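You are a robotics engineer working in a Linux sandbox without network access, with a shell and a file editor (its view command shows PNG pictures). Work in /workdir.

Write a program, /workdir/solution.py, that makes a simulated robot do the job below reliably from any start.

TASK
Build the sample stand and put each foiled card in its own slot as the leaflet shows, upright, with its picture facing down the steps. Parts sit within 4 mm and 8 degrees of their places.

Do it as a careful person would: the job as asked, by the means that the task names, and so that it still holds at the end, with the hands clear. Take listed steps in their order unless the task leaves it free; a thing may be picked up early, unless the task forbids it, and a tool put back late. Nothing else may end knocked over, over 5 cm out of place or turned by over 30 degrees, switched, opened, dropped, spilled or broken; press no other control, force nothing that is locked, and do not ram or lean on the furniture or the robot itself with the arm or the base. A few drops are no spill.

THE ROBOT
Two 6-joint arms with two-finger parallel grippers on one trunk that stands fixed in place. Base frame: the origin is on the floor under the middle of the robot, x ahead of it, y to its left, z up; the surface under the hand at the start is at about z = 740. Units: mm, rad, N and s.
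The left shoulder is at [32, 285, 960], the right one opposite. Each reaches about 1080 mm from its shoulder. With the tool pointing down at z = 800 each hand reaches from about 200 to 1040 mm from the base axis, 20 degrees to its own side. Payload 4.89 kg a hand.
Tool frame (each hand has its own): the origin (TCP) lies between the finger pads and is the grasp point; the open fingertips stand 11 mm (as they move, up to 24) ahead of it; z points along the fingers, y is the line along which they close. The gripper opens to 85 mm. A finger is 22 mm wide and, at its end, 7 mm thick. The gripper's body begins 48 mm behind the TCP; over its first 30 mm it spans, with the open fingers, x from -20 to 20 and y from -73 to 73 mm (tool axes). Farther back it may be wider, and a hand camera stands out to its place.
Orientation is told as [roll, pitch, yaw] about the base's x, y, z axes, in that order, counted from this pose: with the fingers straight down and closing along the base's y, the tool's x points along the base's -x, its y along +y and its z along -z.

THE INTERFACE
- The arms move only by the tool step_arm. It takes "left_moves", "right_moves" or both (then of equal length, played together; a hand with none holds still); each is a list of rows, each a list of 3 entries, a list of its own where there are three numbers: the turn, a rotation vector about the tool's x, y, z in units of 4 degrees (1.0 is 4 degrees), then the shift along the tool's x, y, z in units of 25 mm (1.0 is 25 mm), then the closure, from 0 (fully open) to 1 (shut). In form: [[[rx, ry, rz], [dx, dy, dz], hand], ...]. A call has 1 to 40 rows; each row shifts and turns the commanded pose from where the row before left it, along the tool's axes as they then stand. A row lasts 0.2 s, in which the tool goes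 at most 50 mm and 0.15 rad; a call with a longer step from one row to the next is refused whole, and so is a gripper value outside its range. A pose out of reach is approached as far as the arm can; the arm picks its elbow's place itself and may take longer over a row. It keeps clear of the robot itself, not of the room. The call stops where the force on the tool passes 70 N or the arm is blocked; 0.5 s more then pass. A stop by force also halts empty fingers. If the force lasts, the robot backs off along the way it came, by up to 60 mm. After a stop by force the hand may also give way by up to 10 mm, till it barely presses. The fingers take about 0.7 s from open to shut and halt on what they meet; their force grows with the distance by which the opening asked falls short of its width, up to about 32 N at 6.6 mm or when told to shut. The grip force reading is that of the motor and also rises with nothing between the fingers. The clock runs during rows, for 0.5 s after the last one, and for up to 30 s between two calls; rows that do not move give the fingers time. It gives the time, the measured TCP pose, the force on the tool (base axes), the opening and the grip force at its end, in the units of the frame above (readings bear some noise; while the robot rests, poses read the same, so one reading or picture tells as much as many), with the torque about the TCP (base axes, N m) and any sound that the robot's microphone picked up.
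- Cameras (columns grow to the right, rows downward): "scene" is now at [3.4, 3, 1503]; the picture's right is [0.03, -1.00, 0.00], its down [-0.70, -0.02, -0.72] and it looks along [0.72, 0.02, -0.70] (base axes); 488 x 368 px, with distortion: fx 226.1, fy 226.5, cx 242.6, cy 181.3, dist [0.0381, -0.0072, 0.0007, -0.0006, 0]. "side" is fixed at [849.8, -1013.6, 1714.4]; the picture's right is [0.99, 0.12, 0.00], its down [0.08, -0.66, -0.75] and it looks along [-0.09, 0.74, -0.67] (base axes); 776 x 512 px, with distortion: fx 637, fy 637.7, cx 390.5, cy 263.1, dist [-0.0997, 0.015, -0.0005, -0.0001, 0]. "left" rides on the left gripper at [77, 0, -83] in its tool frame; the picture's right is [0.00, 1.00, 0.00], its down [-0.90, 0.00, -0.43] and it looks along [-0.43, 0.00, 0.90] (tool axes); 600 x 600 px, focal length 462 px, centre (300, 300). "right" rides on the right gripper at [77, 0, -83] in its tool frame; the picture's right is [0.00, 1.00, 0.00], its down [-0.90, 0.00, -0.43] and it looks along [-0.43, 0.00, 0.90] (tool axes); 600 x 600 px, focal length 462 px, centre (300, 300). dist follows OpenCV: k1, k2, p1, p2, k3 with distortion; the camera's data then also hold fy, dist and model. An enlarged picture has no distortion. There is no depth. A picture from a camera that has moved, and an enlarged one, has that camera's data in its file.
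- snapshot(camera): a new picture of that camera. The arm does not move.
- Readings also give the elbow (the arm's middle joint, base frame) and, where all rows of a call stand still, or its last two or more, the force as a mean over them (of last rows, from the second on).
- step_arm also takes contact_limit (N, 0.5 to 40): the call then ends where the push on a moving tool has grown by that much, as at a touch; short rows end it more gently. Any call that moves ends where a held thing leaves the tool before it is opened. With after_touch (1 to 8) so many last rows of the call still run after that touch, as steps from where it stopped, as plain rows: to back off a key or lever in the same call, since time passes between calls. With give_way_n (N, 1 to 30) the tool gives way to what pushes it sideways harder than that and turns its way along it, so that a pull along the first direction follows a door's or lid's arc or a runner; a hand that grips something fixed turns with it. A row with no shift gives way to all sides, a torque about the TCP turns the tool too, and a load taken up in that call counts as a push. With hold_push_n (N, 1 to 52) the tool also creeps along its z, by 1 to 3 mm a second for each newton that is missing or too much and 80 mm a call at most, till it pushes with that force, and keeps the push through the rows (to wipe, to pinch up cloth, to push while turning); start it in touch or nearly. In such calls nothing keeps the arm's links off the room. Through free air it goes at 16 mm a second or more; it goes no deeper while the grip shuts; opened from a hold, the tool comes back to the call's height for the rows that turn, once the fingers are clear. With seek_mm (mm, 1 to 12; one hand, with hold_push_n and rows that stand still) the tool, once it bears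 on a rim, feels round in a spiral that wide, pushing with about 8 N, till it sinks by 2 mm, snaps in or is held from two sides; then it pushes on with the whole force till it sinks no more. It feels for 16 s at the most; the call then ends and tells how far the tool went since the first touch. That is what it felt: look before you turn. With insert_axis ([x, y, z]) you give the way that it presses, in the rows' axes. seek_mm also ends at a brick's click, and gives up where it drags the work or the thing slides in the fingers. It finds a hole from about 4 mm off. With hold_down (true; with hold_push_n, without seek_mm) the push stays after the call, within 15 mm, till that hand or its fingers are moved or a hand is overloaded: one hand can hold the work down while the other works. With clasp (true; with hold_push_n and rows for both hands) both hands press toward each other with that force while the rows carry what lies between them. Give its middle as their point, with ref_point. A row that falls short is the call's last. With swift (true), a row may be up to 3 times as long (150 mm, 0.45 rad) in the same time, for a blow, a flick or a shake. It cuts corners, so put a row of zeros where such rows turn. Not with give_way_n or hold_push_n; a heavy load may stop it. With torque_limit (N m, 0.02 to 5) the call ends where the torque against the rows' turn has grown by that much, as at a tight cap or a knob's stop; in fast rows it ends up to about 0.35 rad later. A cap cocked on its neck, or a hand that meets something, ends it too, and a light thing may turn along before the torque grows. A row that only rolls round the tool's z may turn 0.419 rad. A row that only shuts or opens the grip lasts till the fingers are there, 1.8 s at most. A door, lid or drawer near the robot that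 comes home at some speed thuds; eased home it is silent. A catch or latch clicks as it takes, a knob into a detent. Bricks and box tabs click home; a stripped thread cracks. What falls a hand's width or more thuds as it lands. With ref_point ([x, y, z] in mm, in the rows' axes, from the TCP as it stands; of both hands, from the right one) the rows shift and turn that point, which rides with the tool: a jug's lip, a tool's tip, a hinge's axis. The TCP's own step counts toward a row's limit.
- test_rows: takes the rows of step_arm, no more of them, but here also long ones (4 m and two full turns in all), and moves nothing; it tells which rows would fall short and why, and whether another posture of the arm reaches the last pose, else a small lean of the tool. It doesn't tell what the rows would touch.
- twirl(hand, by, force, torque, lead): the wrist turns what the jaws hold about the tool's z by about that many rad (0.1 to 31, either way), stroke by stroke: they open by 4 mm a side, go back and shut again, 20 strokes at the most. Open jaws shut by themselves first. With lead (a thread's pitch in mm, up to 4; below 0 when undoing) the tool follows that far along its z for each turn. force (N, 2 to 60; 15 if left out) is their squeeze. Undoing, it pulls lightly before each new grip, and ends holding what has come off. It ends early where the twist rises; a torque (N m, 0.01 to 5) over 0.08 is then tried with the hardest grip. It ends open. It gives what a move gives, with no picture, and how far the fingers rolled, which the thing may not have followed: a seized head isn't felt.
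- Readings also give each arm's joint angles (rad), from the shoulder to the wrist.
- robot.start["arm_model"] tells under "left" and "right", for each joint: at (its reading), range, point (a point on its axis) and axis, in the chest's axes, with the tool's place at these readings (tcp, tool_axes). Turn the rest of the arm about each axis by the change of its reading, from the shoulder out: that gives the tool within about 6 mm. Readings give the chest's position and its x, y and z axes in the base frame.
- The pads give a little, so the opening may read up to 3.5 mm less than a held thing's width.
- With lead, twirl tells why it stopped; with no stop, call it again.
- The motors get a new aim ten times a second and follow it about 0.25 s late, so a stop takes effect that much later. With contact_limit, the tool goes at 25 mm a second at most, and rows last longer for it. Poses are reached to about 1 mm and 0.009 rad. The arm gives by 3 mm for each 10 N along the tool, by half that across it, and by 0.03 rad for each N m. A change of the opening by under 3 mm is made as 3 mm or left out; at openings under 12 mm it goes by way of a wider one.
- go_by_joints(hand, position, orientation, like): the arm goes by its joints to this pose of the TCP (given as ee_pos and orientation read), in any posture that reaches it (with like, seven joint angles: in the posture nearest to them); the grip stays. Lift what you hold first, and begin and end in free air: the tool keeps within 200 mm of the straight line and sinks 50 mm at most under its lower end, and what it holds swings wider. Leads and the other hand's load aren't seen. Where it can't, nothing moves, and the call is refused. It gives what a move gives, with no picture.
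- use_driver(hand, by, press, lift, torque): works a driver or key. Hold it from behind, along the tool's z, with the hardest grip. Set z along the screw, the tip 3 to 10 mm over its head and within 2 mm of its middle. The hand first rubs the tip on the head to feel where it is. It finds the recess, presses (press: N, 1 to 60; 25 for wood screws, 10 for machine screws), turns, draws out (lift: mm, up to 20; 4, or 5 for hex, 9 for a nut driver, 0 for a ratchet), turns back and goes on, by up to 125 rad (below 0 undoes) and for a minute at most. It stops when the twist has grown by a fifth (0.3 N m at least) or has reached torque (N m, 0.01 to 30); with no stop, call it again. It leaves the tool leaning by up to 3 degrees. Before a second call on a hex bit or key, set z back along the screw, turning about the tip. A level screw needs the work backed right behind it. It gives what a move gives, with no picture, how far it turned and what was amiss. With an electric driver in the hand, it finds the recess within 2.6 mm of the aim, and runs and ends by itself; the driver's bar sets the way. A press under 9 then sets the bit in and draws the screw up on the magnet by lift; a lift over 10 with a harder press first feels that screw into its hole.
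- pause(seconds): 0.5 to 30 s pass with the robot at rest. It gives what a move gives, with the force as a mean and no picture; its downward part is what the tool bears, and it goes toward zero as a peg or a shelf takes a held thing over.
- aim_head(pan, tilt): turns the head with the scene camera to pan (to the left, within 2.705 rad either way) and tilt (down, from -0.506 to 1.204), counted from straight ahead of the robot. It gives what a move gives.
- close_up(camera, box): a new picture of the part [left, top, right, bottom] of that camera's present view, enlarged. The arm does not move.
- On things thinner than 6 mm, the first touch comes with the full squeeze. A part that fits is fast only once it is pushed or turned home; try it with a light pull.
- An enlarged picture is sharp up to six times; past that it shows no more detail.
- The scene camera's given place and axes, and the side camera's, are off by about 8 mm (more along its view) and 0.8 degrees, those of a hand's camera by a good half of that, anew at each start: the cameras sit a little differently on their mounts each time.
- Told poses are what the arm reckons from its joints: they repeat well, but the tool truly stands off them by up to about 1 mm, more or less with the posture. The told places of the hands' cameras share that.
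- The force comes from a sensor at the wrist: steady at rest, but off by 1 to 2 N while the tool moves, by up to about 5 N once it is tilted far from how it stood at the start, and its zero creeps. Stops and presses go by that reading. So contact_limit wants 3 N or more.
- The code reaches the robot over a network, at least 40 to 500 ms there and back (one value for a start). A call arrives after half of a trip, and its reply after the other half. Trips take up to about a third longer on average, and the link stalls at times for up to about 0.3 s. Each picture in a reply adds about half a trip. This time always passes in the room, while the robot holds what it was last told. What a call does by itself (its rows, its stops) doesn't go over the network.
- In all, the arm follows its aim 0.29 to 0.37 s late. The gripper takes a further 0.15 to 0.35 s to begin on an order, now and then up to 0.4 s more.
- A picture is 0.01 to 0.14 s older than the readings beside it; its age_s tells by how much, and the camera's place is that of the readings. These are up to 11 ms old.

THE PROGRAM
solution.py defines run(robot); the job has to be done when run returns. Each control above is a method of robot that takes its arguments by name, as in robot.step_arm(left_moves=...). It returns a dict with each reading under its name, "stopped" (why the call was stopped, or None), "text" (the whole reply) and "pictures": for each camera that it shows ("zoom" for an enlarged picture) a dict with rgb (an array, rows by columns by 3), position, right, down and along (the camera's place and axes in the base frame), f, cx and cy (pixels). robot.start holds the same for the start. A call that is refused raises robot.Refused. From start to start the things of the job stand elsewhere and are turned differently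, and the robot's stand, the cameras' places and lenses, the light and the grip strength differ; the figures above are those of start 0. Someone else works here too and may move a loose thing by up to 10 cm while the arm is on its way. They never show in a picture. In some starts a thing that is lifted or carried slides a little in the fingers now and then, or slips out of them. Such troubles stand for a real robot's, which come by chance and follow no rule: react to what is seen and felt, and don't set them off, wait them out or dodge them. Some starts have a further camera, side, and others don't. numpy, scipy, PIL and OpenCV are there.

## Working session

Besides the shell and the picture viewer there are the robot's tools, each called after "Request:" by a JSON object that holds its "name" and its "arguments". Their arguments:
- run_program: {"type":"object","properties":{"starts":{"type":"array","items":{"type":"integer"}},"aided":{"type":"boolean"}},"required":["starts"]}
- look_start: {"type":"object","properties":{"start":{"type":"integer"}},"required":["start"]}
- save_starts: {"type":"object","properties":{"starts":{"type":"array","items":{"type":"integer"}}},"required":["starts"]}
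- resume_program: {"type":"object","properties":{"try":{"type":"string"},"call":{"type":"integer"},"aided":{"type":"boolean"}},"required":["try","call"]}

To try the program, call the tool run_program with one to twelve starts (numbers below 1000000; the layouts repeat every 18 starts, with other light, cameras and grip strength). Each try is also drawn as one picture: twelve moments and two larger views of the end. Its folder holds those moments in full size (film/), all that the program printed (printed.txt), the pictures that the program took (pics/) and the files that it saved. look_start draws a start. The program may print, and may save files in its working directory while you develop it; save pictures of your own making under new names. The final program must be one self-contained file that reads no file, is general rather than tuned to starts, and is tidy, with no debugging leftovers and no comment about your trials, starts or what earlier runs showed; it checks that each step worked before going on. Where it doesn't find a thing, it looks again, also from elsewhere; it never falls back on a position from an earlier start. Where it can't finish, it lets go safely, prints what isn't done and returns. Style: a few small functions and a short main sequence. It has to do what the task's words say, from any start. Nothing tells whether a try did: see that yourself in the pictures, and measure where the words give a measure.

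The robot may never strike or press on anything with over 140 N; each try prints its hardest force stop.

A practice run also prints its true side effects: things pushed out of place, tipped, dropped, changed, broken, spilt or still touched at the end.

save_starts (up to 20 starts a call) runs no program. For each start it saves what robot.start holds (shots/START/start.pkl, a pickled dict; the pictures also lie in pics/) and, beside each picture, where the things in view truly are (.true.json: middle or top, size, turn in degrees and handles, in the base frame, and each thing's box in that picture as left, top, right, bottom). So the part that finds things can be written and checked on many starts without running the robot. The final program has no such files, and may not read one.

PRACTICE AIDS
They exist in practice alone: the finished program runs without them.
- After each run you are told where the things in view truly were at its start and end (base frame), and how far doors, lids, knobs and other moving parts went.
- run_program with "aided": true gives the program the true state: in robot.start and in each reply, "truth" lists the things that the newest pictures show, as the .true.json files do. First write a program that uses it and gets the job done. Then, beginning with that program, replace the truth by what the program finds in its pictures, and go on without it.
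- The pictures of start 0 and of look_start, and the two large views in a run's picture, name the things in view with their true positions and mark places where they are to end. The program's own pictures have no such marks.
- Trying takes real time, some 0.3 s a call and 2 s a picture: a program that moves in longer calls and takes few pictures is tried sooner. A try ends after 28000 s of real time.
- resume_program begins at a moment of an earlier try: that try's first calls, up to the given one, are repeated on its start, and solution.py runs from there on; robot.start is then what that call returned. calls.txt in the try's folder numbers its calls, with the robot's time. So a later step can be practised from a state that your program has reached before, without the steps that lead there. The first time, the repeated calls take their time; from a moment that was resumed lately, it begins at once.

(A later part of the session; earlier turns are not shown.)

```bash
cd /workdir && sed -n 420,800p core.py
```

```text
def find_slab(mask, shape, z):
    """A slab of that shape, laid where the mask best fills its rim and leaves its surroundings free."""
    size, found = mask.shape[::-1], []
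    for yaw in np.arange(-45, 45, 1.5):
        warp = cv2.getRotationMatrix2D((size[0] / 2, size[1] / 2), yaw, 1)
        turned = cv2.warpAffine(mask.astype(np.float32), warp, size, flags=cv2.WARP_INVERSE_MAP)
        inner, edge, outer = (cv2.boxFilter(turned, -1, np.rint((shape.size[1::-1] + rim) / CELL).astype(int) | 1,
                                            normalize=False) for rim in (-40, 0, 40))
        _, score, _, at = cv2.minMaxLoc((2 * edge - inner - outer) * CELL ** 2 / (40 * shape.size[:2].sum()))
        found.append((score, yaw, (warp @ (*at, 1))[::-1] * CELL + GRID[0, 0]))
    score, yaw, place = max(found, key=lambda each: each[0])
    if score < 0.3:
        raise Trouble(f"the {shape.name} is not in sight")
    return Thing(shape, shift(*place, z) @ turn(z=yaw))


def find_board_and_plinth(view):
    """The board is the warm patch on the table, the plinth the grey one on the board."""
    rgb = sample(view.rgb, view.project(np.dstack([GRID, np.full(GRID.shape[:2], TABLE_Z + 20)])))
    rgb = cv2.GaussianBlur(rgb, (0, 0), 1.5)
    warm, green = warmth(rgb), rgb[..., 1]
    grey = np.median(warm[green > 60])
    wood = (warm > grey + 0.14) & (green > 50)
    pale = (warm < grey + 0.06) & (green > 0.55 * np.median(green[wood]))
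    return [find_slab(wood, BOARD, TABLE_Z), find_slab(pale, PLINTH, TABLE_Z + 12)]


# Warmth, rosiness and brightness as tones() measures them, counted from those of the board.
TONES = {"wood": (-0.1, 0.36, -0.35), "black": (-0.37, 0.28, -0.45),
         "blue": (-1.0, 0.44, -0.28), "cream": (-0.23, 0.08, 0)}


def tones(rgb):
    return np.log(rgb + 8.0) @ np.array([[1, 2, 0], [0, -4, 0.35], [-1, 2, 0]])


def evidence(view, things, colour):
    """A coarse picture of the known things' distance, and of whether a pixel has this colour (1) or theirs (-1)."""
    rays = view.rays()
    seen = tones(cv2.medianBlur(view.rgb.astype(np.uint8), 5)[1::3, 1::3]).reshape(-1, 3)
    depths = entries(view.camera[:3, 3], rays.reshape(-1, 3), view.blockers(things))
    front = np.where(np.isfinite(depths.min(0)), depths.argmin(0), -1)
    usual, sought = seen.copy(), np.median(seen[(front == 0) | (front == 1)], axis=0) + TONES[colour]
    for solid in np.unique(front):
        usual[front == solid] = np.median(seen[front == solid], axis=0)
    votes = np.clip((np.minimum(norm(seen - usual, axis=1), 0.4) - norm(seen - sought, axis=1)) / 0.15, -1, 1)
    votes *= np.clip(norm(usual - sought, axis=1) / 0.1 - 1.5, 0, 1) * np.where(front < 0, 0.25, 1)
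    return np.c_[np.minimum(depths.min(0), 2000), votes].reshape(*rays.shape[:2], 2).astype(np.float32)


def votes_for(view, picture, points):
    """The evidence at points that nothing known hides."""
    depth, votes = np.moveaxis(sample(picture, (view.project(points) - 1) / 3), -1, 0)
    return votes * ((points - view.camera[:3, 3]) @ view.camera[:3, 2] < depth + 5)


def coverage(pictures, shape, centres, spins):
    """For each of these poses of a shape, the evidence summed over its outlines in all views."""
    axes, total = spins.as_matrix(), 0
    points = centres[:, None] + shape.filling() @ axes.swapaxes(1, 2)
    for view, picture in pictures.items():
        sight = centres - view.camera[:3, 3]
        area = abs(sight[:, None] @ axes)[:, 0] @ (1 / shape.size) / norm(sight, axis=1)
        total += area * votes_for(view, picture, points).mean(1)
    return total


def proposals(views, things, shape, colour):
    """Distinct poses, best first, in which a shape covers its colour in the views; they are bred from random ones."""
    pictures, brood = {view: evidence(view, things, colour) for view in views}, 40
    places = apply(things[0].pose, CHANCE.uniform((-190, -390, 5), (190, 390, 180), (500, 400, 3)))
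    votes = np.array([votes_for(view, picture, places) for view, picture in pictures.items()])
    support = np.minimum(votes, 2 * votes).sum(0)
    places = places.reshape(-1, 3)[np.argsort(-support.ravel())]
    centres = places[np.sort(np.unique(places[:9000] // 25, axis=0, return_index=True)[1])[:120]]
    spins = Rotation.random(len(centres), CHANCE)
    for scale in (90, 45, *np.geomspace(25, 1.2, 26)):
        steps, turns = (CHANCE.normal(0, spread, (len(centres), brood, 3)) for spread in (min(scale, 15), scale))
        turns[:, 1:7] += np.vstack([90 * np.eye(3), 180 * np.eye(3)])
        steps[:, 0] = turns[:, 0] = 0
        spins = spins[np.arange(len(centres)).repeat(brood)] * Rotation.from_rotvec(turns.reshape(-1, 3), degrees=True)
        centres = (centres[:, None] + steps).reshape(-1, 3)
        scores = coverage(pictures, shape, centres, spins)
        best = scores.reshape(-1, brood).argmax(1) + np.arange(0, len(scores), brood)
        best = best[np.argsort(-scores[best])][:max(25, int(0.9 * len(best)))]
        centres, spins = centres[best], spins[best]
    return [shift(*centre) @ turn(*spins[k].as_rotvec(degrees=True)) @ shift(*-shape.middle)
            for k, centre in enumerate(centres) if (norm(centres[:k] - centre, axis=1) > 7).all()]


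def face(views, thing, things, points):
    """The colours at points on a thing's face, from the view that shows it best, and which of them it shows."""
    points, faces = apply(thing.pose, points), []
    for view in views:
        pixels = view.project(points)
        seen = ~hidden(points.reshape(-1, 3), view.camera[:3, 3], view.blockers(things)).reshape(points.shape[:2])
        size = cv2.contourArea(pixels[[0, 0, -1, -1], [0, -1, -1, 0]].astype(np.float32))
        seen &= view.contains(pixels) & (size > 0.3 * seen.size)
        faces.append((seen.mean() ** 6 * size, sample(view.rgb, pixels) / np.percentile(view.rgb[..., 1], 70), seen))
    return max(faces, key=lambda each: each[0])[1:]


def agreement(values, pattern, seen):
    """Above 0 where what is seen of a face follows a pattern, below 0 where it does not."""
    if seen.mean() < 0.3 or np.ptp(pattern[seen] * 1) * np.ptp(values[seen]) == 0:
        return 0
    return (np.corrcoef(values[seen], pattern[seen])[0, 1] - 0.3) * seen.mean()


def likeness(views, card, things):
    """How well a card's face agrees with each colour, and with each motif over its underline."""
    x, z = np.meshgrid(np.arange(23, -24, -1), np.arange(71, 12, -1))
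    colours, seen = face(views, card, things, np.stack([x, np.full(x.shape, 1.2), z], -1))
    if not seen.any():
        return Counter()
    foil = norm(colours - median_filter(colours, (21, 21, 1), mode="nearest"), axis=2)
    foil = gaussian_filter(np.minimum(foil, np.percentile(foil[seen], 93)), 1.2)
    radius, rise, line = np.hypot(x, z - 49.5), abs(z - 49.5), (abs(z - 19.5) < 2) & (abs(x) < 21)
    motifs = {"wreath": abs(radius - 14.5) < 3,
              "star": (radius < 6) | ((radius < 17) & (np.minimum(abs(x), rise) < 1.5)),
              "flower": (np.hypot(x, z - 57) < 8) | ((abs(x) < 9) & (abs(z - 35 - abs(x) / 2) < 2.5))}
    paper = np.median(colours[seen], axis=0)
    scores, blue = {name: agreement(foil, mask | line, seen) for name, mask in motifs.items()}, -3 * warmth(paper)
    return {**scores, "blue": blue, "cream": paper[0] - blue / 2, "black": 0.7 - paper[2] - blue / 2}


def marks(views, part, things):
    """How well the views bear out a card's motif, or a rail's slots, on the side where they should be."""
    if part.shape is CARD:
        return likeness(views, part, things)[part.label[1]]
    x, y = np.meshgrid(np.arange(-90, 91, 2), np.arange(-7, 8))
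    colours, seen = face(views, part, things, np.stack([x, y, np.full(x.shape, 18.2)], -1))
    return agreement(-colours.sum(2), abs(y) < 2, seen)


def twins(part):
    """A card or a rail in each of the poses that have the same outline."""
    middle = shift(*part.shape.middle)
    return [Thing(part.shape, part.pose @ middle @ flip @ inv(middle), label=part.label) for flip in FLIPS[part.shape]]


def rack_slots(board):
    return [board.pose @ shift(x, y, 12) @ turn(z=90) for x, y in RACK_SLOTS]


def turn_to_marks(views, part, things):
    """Of the poses with one outline, gives a part the one that its marks speak for; racked cards face front."""
    def likelihood(twin):
        racked = any(alike(twin.pose, slot, 6) for slot in rack_slots(things[0]))
        return marks(views, twin, things) + 0.3 * racked + 0.03 * twin.pose[2, 2] - 0.02 * twin.pose[0, 2]

    if part.shape in FLIPS:
        part.pose = max(twins(part), key=likelihood).pose


def label_cards(views, cards, labels, things):
    """Shares the labels out among the cards so that they agree best with the faces, and with what was known."""
    table = []
    for card in cards:
        scores = [likeness(views, twin, things) for twin in (twins(card) if card.label else [card])]
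        table.append([max(score[colour] + score[motif] for score in scores) + 0.1 * (card.label == (colour, motif))
                      for colour, motif in labels])
    for i, j in zip(*linear_sum_assignment(np.reshape(table, (len(cards), len(labels))), maximize=True)):
        cards[i].label = labels[j]


# ---------------------------------------------------------------- the robot

class Hand:
    """One arm with its gripper and camera."""

    def __init__(self, start, name):
        self.name, self.side = name, 1 if name == "left" else -1
        self.shoulder = np.add(start["arm_model"][name]["point"][0], start["chest position"])
        self.mount = Thing(None, HAND_CAMERA)
        self.home = shift(560, self.side * 430, TABLE_Z + 290) @ DOWN
        self.closure = 0.0
        self.read(start)

    def read(self, reply):
        self.pose = shift(*reply[self.name + "_ee_pos"])
        self.pose[:3, :3] = Rotation.from_euler("xyz", reply[self.name + "_orientation"]).as_matrix() @ DOWN[:3, :3]
        self.opening = max(0.0, reply[self.name + "_gripper_width"])

    def posture(self, pose):
        """The reach that is left at a pose, and the angle of the last joint there."""
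        wrist = pose[:3, 3] - 242 * pose[:3, 2] - self.shoulder
        bearing = np.radians(heading(wrist)) + self.side * np.arcsin(127 / max(norm(wrist[:2]), 127))
        axis = np.array([-np.sin(bearing), np.cos(bearing), 0])
        link = np.cross(pose[:3, 2], axis)
        link /= norm(link)
        spare = 817 - norm(np.cross(wrist - 100 * link, axis))
        return spare, np.degrees(np.arctan2(pose[:3, 1] @ link, -pose[:3, 0] @ link))

    def spare(self, pose):
        """The reach left at a pose, above it and behind it; none near the last joint's stop or the wall on the left."""
        spare, roll = self.posture(pose)
        near = (self.posture(each)[0] for each in (shift(z=LIFT) @ pose, pose @ shift(z=-55)))
        return min(spare, *near) if abs(roll) < 165 and apply(pose, (0, 0, -330))[1] < 530 else 0

    def strain(self, pose):
        """The cost of working at a pose near the end of the arm's reach; endless if the wrist would lie too low."""
        spare = self.spare(pose) if pose[2, 2] < -0.64 else 0
        return max(0, 40 - spare) ** 2 / 30 if spare > 5 else np.inf

    def drawn_in(self, pose, margin=15):
        """The pose, moved toward the shoulder as far as it takes to reach it."""
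        inward = self.shoulder[:2] - pose[:2, 3]
        for _ in range(60):
            if self.posture(pose)[0] > margin:
                break
            pose = shift(*5 * inward / norm(inward)) @ pose
        return pose

    def rest(self, count):
        """step_arm rows in which the tool stands still."""
        return [[[0, 0, 0], [0, 0, 0], self.closure]] * count

    def rows(self, poses, stride):
        """step_arm rows that lead from the present pose through the given ones."""
        rows, now = [], self.pose
        for goal in poses:
            spin, way = spin_of(inv(now) @ goal), goal[:3, 3] - now[:3, 3]
            count = int(max(norm(way) / stride, norm(spin) / 8)) + 1
            for _ in range(count):
                rows.append([(spin / count / 4).tolist(), (way @ now[:3, :3] / count / 25).tolist(), self.closure])
                now = shift(*way / count) @ now @ turn(*spin / count)
        return rows


class Bench:
    """The robot and what it knows of the things on the table."""

    def __init__(self, robot):
        self.robot = robot
        self.left, self.right = self.hands = [Hand(robot.start, name) for name in ("left", "right")]
        self.head = np.eye(4)   # how the head's camera stands off its told pose
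        self.board = self.plinth = None
        self.things = []
        self.built = {}   # the parts in the stand, by their place
        self.focus = np.array([800, 0])   # where a part was last handled or found
        self.surveys, self.surveyed = 0, False
        self.slides = []   # the places from which a card was slid
        self.misses = []   # the part's label and the tool's pose for each grip that failed

    def other(self, hand):
        return self.right if hand is self.left else self.left

    def nearest(self, point):
        """Both hands, first the one on a point's side."""
        return self.hands if point[1] > 0 else self.hands[::-1]

    def loose(self, *shapes):
        return [t for t in self.things if t.shape in shapes and t not in self.built.values()]

    def todo(self):
        return [place for place in PLACES if place not in self.built]

    def missed(self, tool):
        return any(alike(tool, earlier, 12) for _, earlier in self.misses)

    def step(self, hand, rows, **options):
        """Plays rows and returns why they were stopped, if they were."""
        for first in range(0, len(rows), 40):
            reply = self.robot.step_arm(**{hand.name + "_moves": rows[first:first + 40]}, **options)
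            for each in self.hands:
                each.read(reply)
            if reply["stopped"]:
                return reply["stopped"]
        return None

    def move(self, hand, *poses, stride=40):
        stopped = self.step(hand, hand.rows(poses, stride) + hand.rest(1))
        if stopped:
            raise Trouble(f"the {hand.name} hand was stopped: {stopped}")

    def feel(self, hand, pose, stride):
        """Goes toward a pose in short rows until it touches something; returns the distance left."""
        self.step(hand, hand.rows([pose], stride), contact_limit=TOUCH)
        return apart(hand.pose, pose)[0]

    def seek(self, hand):
        """Presses the held part lightly on a rim and feels round until it sinks in."""
        self.step(hand, hand.rest(3), hold_push_n=8, seek_mm=1.5, insert_axis=(-hand.pose[2, :3]).tolist())

    def grip(self, hand, opening):
        hand.closure = float(np.clip(1 - opening / 85, 0, 1))
        self.step(hand, hand.rest(2))

    def look(self, hand):
        return View(self.robot.snapshot(camera=hand.name)["pictures"][hand.name], hand.pose, hand.mount, self.hands)

    def watch(self, point, width):
        """An enlarged picture from the head of a field about this wide round a point."""
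        scene = self.robot.start["pictures"]["scene"]
        camera = shift(*scene["position"])
        camera[:3, :3] = Rotation.from_matrix(np.c_[scene["right"], scene["down"], scene["along"]]).as_matrix()
        view = View(scene, camera, Thing(None, self.head), self.hands)
        size = np.array(scene["rgb"].shape[1::-1])
        field = size * np.clip(width / norm(point - camera[:3, 3]) * view.focal / size[0], 1 / 6, 1)
        corner = np.clip(view.project(point) - field / 2, 0, size - field)
        reply = self.robot.close_up(camera="scene", box=np.rint([*corner, *corner + field]).astype(int).tolist())
        return View(reply["pictures"]["zoom"], camera, view.mount, self.hands)

    def obstacles(self, skip, hands=()):
        placed = [(t.world(), t.shape.boxes) for t in self.things if t not in skip]
        return solids(placed + [(hand.pose, gripper_boxes(hand.opening)) for hand in hands] + [(np.eye(4), TABLE)])


# ---------------------------------------------------------------- moving about

def paths(hand, start, goal):
    """Ways between two poses, lowest first: up, across while turning about the vertical, and down."""
    swing = (heading(goal[:2, 1]) - heading(start[:2, 1]) + 180) % 360 - 180
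    tilt = spin_of(inv(start) @ turn(z=-swing) @ goal)
    wanted = hand.posture(start)[1] - hand.posture(goal)[1]
    swing = min((swing - 360, swing, swing + 360), key=lambda s: abs(s - wanted))
    for rise, bow in itertools.product((0, 20, 45, 75, 110), (0, 1, -1)):
        height = max(start[2, 3], goal[2, 3]) + rise
        count = int(max(norm(goal[:2, 3] - start[:2, 3]) / 30, abs(swing) / 7.5, norm(tilt) / 7.5)) + 1
        path = []
        for t in np.linspace(0, 1, count + 1):
            share = np.clip((t * (1 + abs(bow)) - (bow < 0), t * (1 + abs(bow)) - (bow > 0)), 0, 1)
            pose = turn(z=swing * t) @ start @ turn(*tilt * t)
            pose[:3, 3] = *start[:2, 3] + share * (goal[:2, 3] - start[:2, 3]), height
            path.append(hand.drawn_in(pose, min(12, hand.posture(start)[0] - 1, hand.posture(goal)[0] - 1)))
        yield path + [goal]


def free(path, load, obstacles, margin):
    """Whether boxes that ride with the tool keep off the obstacles all along a path."""
    for a, b in zip(path, path[1:]):
        for t in np.linspace(1, 0, int(norm(b[:3, 3] - a[:3, 3]) / 20) + 1, endpoint=False):
            tool = shift(*(t - 1) * (b[:3, 3] - a[:3, 3])) @ b
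            if gap(solids([(tool @ pose, boxes) for pose, boxes in load]), obstacles) < margin:
                return False
    return True


def route(hand, start, goal, load, obstacles, sag=0):
    """The first way that keeps clear, or as clear as its own ends are, with room for the load to sag."""
    ends = min(gap(solids([(end @ pose, boxes) for pose, boxes in load]), obstacles) for end in (start, goal))
    for path in paths(hand, start, goal):
        across = [shift(z=-sag) @ pose for pose in path[:-1]]
        if (all(abs(hand.posture(pose)[1]) < 173 for pose in path) and free(across[:1] + across, load, obstacles, 12)
                and all(free(leg, load, obstacles, min(ends - 1, 4)) for leg in ([start, path[0]], path[-2:]))):
            return path
    return None


def travel(bench, hand, goal, opening=None, sag=0):
    """Takes a hand to a pose through free air, setting empty fingers to an opening on the way."""
    held = [t for t in bench.things if t.holder is hand]
    load = gripper(hand.opening, opening or hand.opening) + [(t.pose, t.shape.boxes) for t in held]
    path = route(hand, hand.pose, goal, load, bench.obstacles(held, [bench.other(hand)]), sag)
    if path is None:
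        raise Trouble(f"no free way for the {hand.name} hand")
    if opening:
        hand.closure = max(0.0, 1 - opening / 85)
    bench.move(hand, *path)


def park(bench, *hands):
    for hand in hands:
        if apart(hand.pose, hand.home)[0] > 20:
            travel(bench, hand, hand.home)


def visit(bench, hand, base, stations):
    """Views from stations given as (x, y, z, yaw, lean) from a base, with the other hand out of the way."""
    park(bench, bench.other(hand))
    views = []
    for x, y, z, yaw, lean in stations:
        travel(bench, hand, hand.drawn_in(base @ shift(x, y, z) @ turn(z=yaw) @ turn(y=-lean) @ DOWN, 25), 85)
        views.append(bench.look(hand))
    return views


# ---------------------------------------------------------------- the stand

def supports(bench, place):
```

```bash
cd /workdir && sed -n 800,1180p core.py
```

```text
def supports(bench, place):
    """The things that the part at a place goes into; None for one that is not in the stand yet."""
    shape, index = place[:2]
    if shape is CHEEK:
        return [bench.plinth]
    return [bench.built.get(under) for under in ([(CHEEK, 1), (CHEEK, -1)] if shape is RAIL else [(RAIL, index)])]


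def seat(bench, place):
    """The pose of the part at a place, from where its supports were last seen."""
    (shape, index), under = place[:2], [thing.pose for thing in supports(bench, place)]
    if shape is CHEEK:
        return shift(*apply(under[0], (0, index * PEG_SPAN, 18 - GROOVE))) @ turn(z=heading(under[0][:2, 0]))
    if shape is CARD:
        ends = sorted(apply(under[0], [(-1, 0, 18), (1, 0, 18)]), key=lambda end: -end @ bench.plinth.pose[:3, 1])
        along = (1 - place[2]) * SLOT_PITCH
    else:
        ends, along = [apply(pose, (STEPS[index][0], 0, STEPS[index][1])) for pose in under], 0
    return shift(*np.mean(ends, 0)) @ turn(z=heading(ends[0] - ends[1])) @ shift(along, 0, -SLOT * (shape is CARD))


def seated(bench, place, part):
    """Whether a part sits in its place; a rail may do so either way round."""
    middle = shift(*part.shape.middle)
    error = inv(seat(bench, place) @ middle) @ part.pose @ middle
    angle = min(norm(spin_of(error @ turn(z=yaw))) for yaw in (0, 180 * (part.shape is RAIL)))
    return (abs(error[:3, 3]) < (3.5, 5.5, 3.5)).all() and angle < 7


def wanted(place):
    return LEAFLET[place[1]][place[2]] if place[0] is CARD else None


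def describe(place):
    if place[0] is CHEEK:
        return "left cheek" if place[1] > 0 else "right cheek"
    return " ".join([*(wanted(place) or ()), place[0].name, f"of step {place[1] + 1}"])


# ---------------------------------------------------------------- the survey

SURE = 0.73                             # the share of its edges that leaves no doubt about a find
MARKED = 0.08                           # the least by which marks() bears out a part's face
LYING = (8, 8, 0.5, 0.2, 0.2, 5)        # doubts along and about a thing's axes, for fit()
TUMBLED = (6, 6, 6, 8, 8, 8)
STANDING = (1.5, 1.5, 0.5, 0.4, 0.3, 0.5)
SLOTTED = (2, 2, 0.5, 1, 0.5, 1)
HELD = {CHEEK: (0.02, 0.1, 3, 0.2, 0.02, 0.1), RAIL: (3, 0.1, 3, 0.2, 3, 0.1), CARD: (3, 0.1, 3, 0.2, 3, 0.1)}
HEAD = (0.5, 0.5, 0.5, 0.15, 0.15, 0.05)
LEFT_STATIONS = [(-60, 200, 290, 0, -15), (-130, 310, 260, 0, 0)]   # over the board's half where the wood lies
LENGTHWISE = [shift(x) for x in (0, -13, 13)]   # starting poses for search()
SLID = [shift(x, 0, -z) for z in range(0, 56, 8) for x in (0, -9, 9)[:3 if z < 10 else 1]] + [turn(y=-8), turn(y=8)]


def calibrate(bench, hand):
    """Looks at the plinth from three sides to find how the hand's camera really sits."""
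    side = hand.side
    views = visit(bench, hand, bench.plinth.pose, [(-50, side * 120, 220, -side * 90, 0),
                                                   (-130, side * 40, 230, 0, 0), (-50, side * 40, 200, side * 90, -10)])
    plinth, pads = bench.plinth, Thing(OPEN_PADS, np.eye(4), hand)
    board = inv(plinth.pose) @ bench.board.pose
    hand.mount.pose = HAND_CAMERA
    loose = {plinth: (30, 30, 0.01, 0.02, 0.02, 4), hand.mount: (4, 4, 6, 0.6, 0.6, 0.6)}
    search(views, [plinth], loose, around(24), (20, 12, 6, 3))
    search(views, [plinth], loose, around(7), (6, 3, 1.5, 0))
    loose = {plinth: (3, 3, 1, 0.02, 0.02, 1), hand.mount: (2, 2, 2, 0.4, 0.4, 0.4)}
    if min(fit(views, [plinth, pads], loose, [pads], (4, 2, 1, 0)).values()) < 0.65:
        raise Trouble("the plinth was not recognised")
    bench.board.pose = plinth.pose @ board
    return views


def upright(bench, pose):
    """The pose of a part that stands level on the board at this place."""
    return shift(*pose[:2, 3], bench.board.pose[2, 3] + 12.5) @ turn(z=heading(pose[:2, 0]))


def level(bench, part):
    distance, angle = apart(part.pose, upright(bench, part.pose))
    return distance < 3 and angle < 4


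def identify(bench, views, shape, label, pose):
    """The part that fits the views best near a proposed pose, and its share."""
    part, rolls = Thing(shape, pose, label=label), [turn(x=a) for a in (0, 30, 60)]
    part.pivot, things = shift(*shape.middle), bench.things + [part]
    share = search(views, things, {part: TUMBLED}, rolls if shape is RAIL else rolls[:1], (12, 5, 2, 0))
    if share > 0.25:
        turn_to_marks(views, part, things)
        share = search(views, things, {part: TUMBLED}, LENGTHWISE)
    part.pivot = np.eye(4)
    if level(bench, part):
        part.pose = upright(bench, part.pose)
        share = fit(views, things, {part: LYING})[part]
    return part, min(share, SURE) if shape is CARD and marks(views, part, things) < MARKED else share


def overlaps(part, others):
    """Whether a part cuts through another of its kind, or is that one found once more."""
    return any(gap(part.shape.at(part.pose), t.shape.at(t.pose)) < -5
               or norm(apply(part.pose, part.shape.middle) - apply(t.pose, t.shape.middle)) < 12 for t in others)


def over(slab, points, margin=0):
    """Whether points lie over the board or the plinth, grown by a margin."""
    return (abs(apply(inv(slab.pose), points)[..., :2]) < slab.shape.size[:2] / 2 + margin).all()


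def rests(bench, part):
    """Whether a part is at the board and touches something there."""
    middle = apply(part.pose, part.shape.middle)
    return over(bench.board, middle, 30) and gap(part.shape.at(part.pose), bench.obstacles([])) < 6


def lacking(bench):
    """The shape and the label of each part that is not known to be anywhere."""
    needed = Counter((place[0], wanted(place)) for place in PLACES)
    return list((needed - Counter((t.shape, t.label) for t in bench.things)).elements())


def find_part(bench, views, shape, label, least):
    """Adds the best find of a part of this kind to the known things, if the views bear out this share of it."""
    best = None
    for pose in proposals(views, bench.things, shape, label[0] if label else "wood")[:6]:
        part, share = identify(bench, views, shape, label, pose)
        if share > least and rests(bench, part) and not overlaps(part, [t for t in bench.things if t.shape is shape]):
            best, least = part, share
        if best and least > SURE:
            break
    if best:
        bench.things.append(best)
        bench.focus = best.pose[:2, 3]


def find_lacking(bench, views):
    """Finds the parts that are plain to see first, since they help to tell what hides the others."""
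    for least in (SURE, SURE, 0.55):
        for shape, label in lacking(bench)[::-1]:
            find_part(bench, views, shape, label, least)


def find_slotted(bench, views, least):
    """Adds the lacking cards that stand in a slot of the rack or of the stand, and tells the loose cards apart."""
    places, known = [place for place in bench.todo() if place[0] is CARD], bench.loose(CARD)
    poses = rack_slots(bench.board) + [seat(bench, place) for place in places if all(supports(bench, place))]
    cards = [Thing(CARD, pose) for pose in poses if len(known) < len(places)]
    cards = [card for card in cards if not overlaps(card, known)]
    shares = fit(views, bench.things + cards, dict.fromkeys(cards, SLOTTED), reaches=(6, 3, 1.5, 0))
    cards = [card for card in sorted(cards, key=shares.get, reverse=True) if shares[card] > least]
    bench.things += cards[:len(places) - len(known)]
    label_cards(views, bench.loose(CARD), [wanted(place) for place in places], bench.things)


def overview(bench):
    return bench.watch(np.array([830, 0, TABLE_Z]), 1150)


def rack_views(bench):
    return visit(bench, bench.right, bench.board.pose, [(-20, -265, 220, 0, 0), (-130, -265, 210, 0, 0)])


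def survey(bench):
    """Finds the board, the plinth and the parts, and how the cameras sit; a second attempt looks from elsewhere."""
    for hand in bench.hands:
        bench.move(hand, *next(paths(hand, hand.pose, hand.home)))
    whole, bench.things, bench.surveys = overview(bench), [], bench.surveys + 1
    first = [whole] if bench.surveys % 2 else visit(bench, bench.right, shift(z=TABLE_Z), [(620, -50, 500, 0, 0)])
    bench.board, bench.plinth = bench.things = find_board_and_plinth(first[0])
    fit(first, bench.things, dict.fromkeys(bench.things, (20, 20, 0.01, 0.01, 0.01, 4)), reaches=(25, 8, 3))
    left = calibrate(bench, bench.left)
    left += visit(bench, bench.left, bench.board.pose, LEFT_STATIONS)
    right, rack = calibrate(bench, bench.right), rack_views(bench)
    search(left + right + rack, bench.things, {bench.board: (20, 20, 3, 0.05, 0.05, 3)},
           [shift(y=y) for y in (0, -35, 35)], (25, 8, 3, 0))
    find_slotted(bench, rack, 0.45)
    if len(bench.loose(CARD)) < 6:
        raise Trouble("the rack of cards was not recognised")
    fit([whole], bench.things, {whole.mount: (8, 8, 8, 1, 1, 1)}, [bench.board, bench.plinth], (60, 15, 5))
    find_lacking(bench, left + right + [whole])
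    fit([whole], bench.things, {whole.mount: (3, 3, 3, 0.3, 0.3, 0.3)}, bench.things)
    bench.head, bench.surveyed = whole.mount.pose, True


def inspect(bench):
    """Looks at the stand from the front and strikes off the topmost parts that do not sit in their places."""
    views = visit(bench, bench.right, bench.plinth.pose, [(-150, -20, 250, 0, 25)])
    park(bench, *bench.hands)
    views.append(bench.watch(apply(bench.plinth.pose, (0, 0, 70)), 380))
    loose = {t: SLOTTED if t.shape is CARD else STANDING for t in (bench.plinth, *bench.built.values())}
    shares = fit(views, bench.things, {**loose, views[-1].mount: HEAD})
    bearing = [thing for place in bench.built for thing in supports(bench, place)]
    bench.built = {place: part for place, part in bench.built.items()
                   if part in bearing or shares[part] > 0.4 and seated(bench, place, part)}
    return views


def look_round(bench, point):
    """Views of a point on the board from several sides."""
    point = bench.board.pose[:2, 3] + np.clip(point - bench.board.pose[:2, 3], (-130, -290), (130, 290))
    stations = [(*apply(turn(z=yaw), (-110, 0, 230)), yaw, 15) for yaw in (-100, 0, 100)] + [(0, 0, 230, 0, -15)]
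    views = visit(bench, bench.nearest(point)[0], shift(*point, TABLE_Z + 12), stations)
    park(bench, *bench.hands)
    return views + [bench.watch(np.r_[point, TABLE_Z + 40], 450)]


def look_again(bench):
    """Checks the stand and the loose parts, and finds anew those that are not where they were."""
    views = inspect(bench)
    if any(place[0] is not CARD for place in bench.todo()):
        views += visit(bench, bench.left, bench.board.pose, LEFT_STATIONS + [(-40, 120, 280, -90, 0)])
    views += rack_views(bench) + look_round(bench, bench.focus) + [overview(bench)]
    shares = fit(views, bench.things, dict.fromkeys(bench.loose(CHEEK, RAIL, CARD), SLOTTED))
    bench.things = [t for t in bench.things if t not in shares or shares[t] > 0.65
                    or t.shape is CARD and shares[t] > 0.45 and marks(views, t, bench.things) > MARKED]
    find_lacking(bench, views)
    find_slotted(bench, views, 0.6)
    for part in bench.loose(RAIL, CARD):
        turn_to_marks(views, part, bench.things)


# ---------------------------------------------------------------- choosing a grip

def rolled(angle):
    """Rolls a rail about its own length."""
    return shift(*RAIL.middle) @ turn(x=angle) @ shift(*-RAIL.middle)


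# For each shape its grips: how awkward it is, a frame whose y is the closing line, the places (x, z) in that frame
# that the fingertips may reach down to, the best first, and how far the tool may lean.
GRIPS = {CHEEK: [(0, turn(), [(10, 24)], 45), (100, turn(), [(10, 24), (48, 10), (48, 55), (-45, 10)], 180),
                 (100, shift(44) @ turn(z=90), [(-3, 58), (3, 58)], 180),
                 *((100, shift(z=28) @ turn(x=roll), [(-17, -3)], 45) for roll in (90, -90))],
         RAIL: [(abs(roll), rolled(roll), [(x, 3) for x in (0, 30, -30, 60, -60, 100, -100)], 45)
                for roll in (0, 90, -90, 180)],
         CARD: [(0, turn(), [(0, z) for z in (19, 28, 38, 50, 58, 63)], 180),
                (20, turn(), [(x, z) for z in (33, 8, 58) for x in (-18, 18)], 180)]}
SHUT = 0.5         # the opening with which the fingertips drag a card
FIRM = 16          # how hard (N) they press on a flat one
SCOOP_PITCH = 25   # how steeply the tool points down to scoop up a lying card


def width(shape, hold):
    """How wide a shape is between the pads of a tool at this pose in its frame."""
    x, y, z = apply(inv(hold), shape.points).T
    return 2 * abs(y[(abs(x) < 11) & (z < 21)]).max(initial=shape.size.min() / 2)


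def opening_for(shape, hold):
    return np.clip(width(shape, hold) + 9, 14, 85)


@functools.cache
def holds(shape, step=7.5):
    """Tool poses in a shape's frame that hold it by two flat sides, each with how awkward it is, the best first."""
    found = []
    for base, grip, places, most in GRIPS[shape]:
        for (x, z), lean, yaw in itertools.product(places, np.arange(-most, most + 1, step), (0, 180)):
            tips = grip @ shift(x, 0, z + 10 * abs(np.sin(np.radians(lean)))) @ turn(z=yaw) @ turn(y=-lean) @ DOWN
            hold = tips @ shift(z=-fingertip(min(width(shape, tips @ shift(z=-21)), 85)))
            if gap(solids([(hold, gripper_boxes(opening_for(shape, hold)))]), shape.at(turn())) > 1.5:
                found.append((base + norm(np.subtract((x, z), places[0])) ** 2 / 150 + max(lean, -2 * lean) / 3, hold))
    return sorted(found, key=lambda each: each[0])


def resting(part):
    """The poses that a part may be gripped as: a rail may be reversed, and rolls square in the closing fingers."""
    if part.shape is not RAIL:
        return [(0, part.pose)]
    return [(2 * abs(roll), shift(z=abs(roll) / 3.3) @ part.pose @ turn(z=yaw) @ rolled(roll))
            for yaw in (0, 180) for roll in range(-40, 41, 10)]


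def liftable(shape, pose, others):
    """Whether nothing lies on a part at this pose."""
    return all(gap(shape.at(shift(z=z) @ pose), others) > -2 for z in (14, 25, LIFT))


def room(shape, pose, tool, others, margin=1):
    """Whether the fingers can open and close round a part at a pose without meeting anything else."""
    hold = inv(pose) @ tool
    return free([tool, tool], gripper(width(shape, hold), opening_for(shape, hold)), others, margin)


def can_set(shape, goal, hand, hold, others, margin=1):
    return hand.strain(goal @ hold) < np.inf and room(shape, goal, goal @ hold, others, margin)


def picks(bench, part, goal=None):
    """The hand, the hold and the tool's pose for each way to grip a part and take it to a goal, the easiest first."""
    options, poses, others = [], resting(part), bench.obstacles([part])
    for (cost, hold), hand in itertools.product(holds(part.shape), bench.hands):
        at_goal = 0 if goal is None else hand.strain(goal @ hold)
        for extra, pose in poses if at_goal < np.inf else ():
            options.append((cost + extra + max(at_goal, hand.strain(pose @ hold)), hand, hold, pose @ hold))
    for cost, hand, hold, tool in sorted((each for each in options if each[0] < np.inf), key=lambda each: each[0]):
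        load = gripper(width(part.shape, hold)) + [(inv(hold), part.shape.boxes)]
        if not bench.missed(tool) and room(part.shape, part.pose, tool, others) and (goal is None or (
                can_set(part.shape, goal, hand, hold, others)
                and route(hand, shift(z=LIFT) @ tool, shift(z=LIFT) @ goal @ hold, load, others, SAG[part.shape]))):
            yield cost, hand, hold, tool


def meeting(bench, shape, first, second, slack=0):
    """A pose of a part in front of the stand at which the two hands can have these holds on it at once, if any."""
    if first[0] is second[0] or abs(first[1][:3, 2] @ second[1][:3, 2]) > 0.55 + 0.1 * slack:
        return None
    left, right = (dict([first[:2], second[:2]])[hand] for hand in bench.hands)
    if gap(*(solids([(hold, gripper_boxes(opening_for(shape, hold)))]) for hold in (left, right))) < 3 - 2.5 * slack:
        return None
    between = frame((left + right)[:3, 3] / 2, (right - left)[:3, 2], -(left + right)[:3, 2])
    for yaw in (0, 30, -30):
        pose = shift(bench.plinth.pose[0, 3] - 120, 0, TABLE_Z + 230) @ turn(z=yaw) @ inv(between)
        if min(bench.left.spare(pose @ left), bench.right.spare(pose @ right)) > 30:
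            return pose
    return None


def relay(bench, part, starts, goal):
    """The shortest chain of hands and holds from one of the starts, through hand-overs, to one that suits a goal."""
    def extended(chains, links):
        for link in links:
            fitting = (chain + [link] for chain in chains if meeting(bench, shape, chain[-1], link) is not None)
            yield from itertools.islice(fitting, 1)

    shape, others, chains = part.shape, bench.obstacles([part]), [[start] for start in starts]
    ends = [(hand, hold) for _, hold in holds(shape) for hand in bench.hands
            if can_set(shape, goal, hand, hold, others)]
    for _ in range(3):
        for chain in extended(chains, ends):
            return chain
        chains = list(extended(chains, [(hand, hold) for _, hold in holds(shape, 15) for hand in bench.hands]))
    return None


def free_spots(bench, part):
    """Places on the board with room to set a part down."""
    others = solids([(t.pose, t.shape.boxes) for t in bench.things if t not in (part, bench.board)])
    for margin, y, yaw, x in itertools.product((22, 12), (220, 270, 170, 330, 245, 195, 295), (0, 60, 120),
                                               (-20, 30, -80, 80)):
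        spot = bench.board.pose @ shift(x, y, 12) @ turn(z=yaw)
        if over(bench.board, apply(spot, part.shape.points)) and gap(part.shape.at(spot), others) > margin:
            yield spot


def rim(lean):
    """In a card's frame, a tool at its edge that points at its middle, from the top or from this far round."""
    middle = shift(*CARD.middle) @ turn(y=lean)
    x, _, z = apply(inv(middle), CARD.points).T
    return middle @ shift(z=z[abs(x) < 11].max()) @ DOWN


def scoops(bench, card):
    """The hand, the hold and the tool's pose for each way to get one open finger under an edge of a lying card."""
    others, pads = bench.obstacles([card]), [(np.eye(4), gripper_boxes(85)[[4, 8]])]
    squarest = sorted(range(0, 360, 15), key=lambda lean: abs((lean + 45) % 90 - 45))
    for lean, yaw, hand in itertools.product(squarest, (0, 180), bench.nearest(card.pose[:, 3])):
        edge = card.pose @ rim(lean) @ turn(z=yaw)
        up, pitch = np.sign(edge[2, 1]), SCOOP_PITCH + np.degrees(np.arcsin(edge[2, 2]))
        tool = edge @ turn(x=up * pitch) @ shift(0, up * 40, -4)
        way = [tool @ shift(z=-APPROACH[CARD] - 20), tool, shift(*8 * tool[:2, 2]) @ tool]
        if (abs(edge[2, 1]) > 0.85 and tool[0, 2] > 0.7 and hand.spare(tool) > 30 and not bench.missed(tool)
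                and free(way, pads, others, -1) and free(shift(z=12) @ np.array(way), gripper(85, 2), others, 1)):
            yield hand, rim(lean) @ turn(z=yaw), tool


def drags(bench, card):
    """The hand, opening, way and push for each means to drag a lying card to the rack's or the board's front."""
    others, board, middle = bench.obstacles([card]), bench.board.pose, apply(card.pose, CARD.middle)
    _, y, z = apply(inv(board), middle)
    front, lanes, lying = -152, (y, y - 50, y + 50), card.pose
    now = shift(*middle) @ turn(z=heading(card.pose[:2, 2]))
    spots = [now[:3, :2] @ spot for spot in ((0, 0), (25, 0), (-25, 0), (0, 16), (0, -16))]
    on_rack = [spot for spot in spots if (abs(apply(inv(board), middle + spot)[:2] - RACK) < (128, 83)).all()]
    if on_rack:   # pressed there, it lies flat on the rack even if it hangs over the edge
        now, z, spots = shift(z=25 - z) @ now, 25, on_rack
        front, lanes, lying = -117, (-265, -295, -235), now @ frame((-37.5, 0, 0), (0, 0, 1), (1, 0, 0))
    for spot, yaw, lane, hand in itertools.product(spots, (0, 90, -90), lanes, bench.nearest(middle)):
        start = shift(*now[:3, 3] + spot) @ shift(z=fingertip(SHUT) + 2) @ turn(z=yaw) @ DOWN
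        way = apply(board, (front + max(0, -spot[0]), lane, z)) - now[:3, 3]
        load = gripper(SHUT) + [(inv(start) @ shift(z=2) @ lying, CARD.boxes)]
        sidestep = [[(10, 0), (10, way[1])]] if on_rack else []   # in line with the slots, its edge dips into one
```

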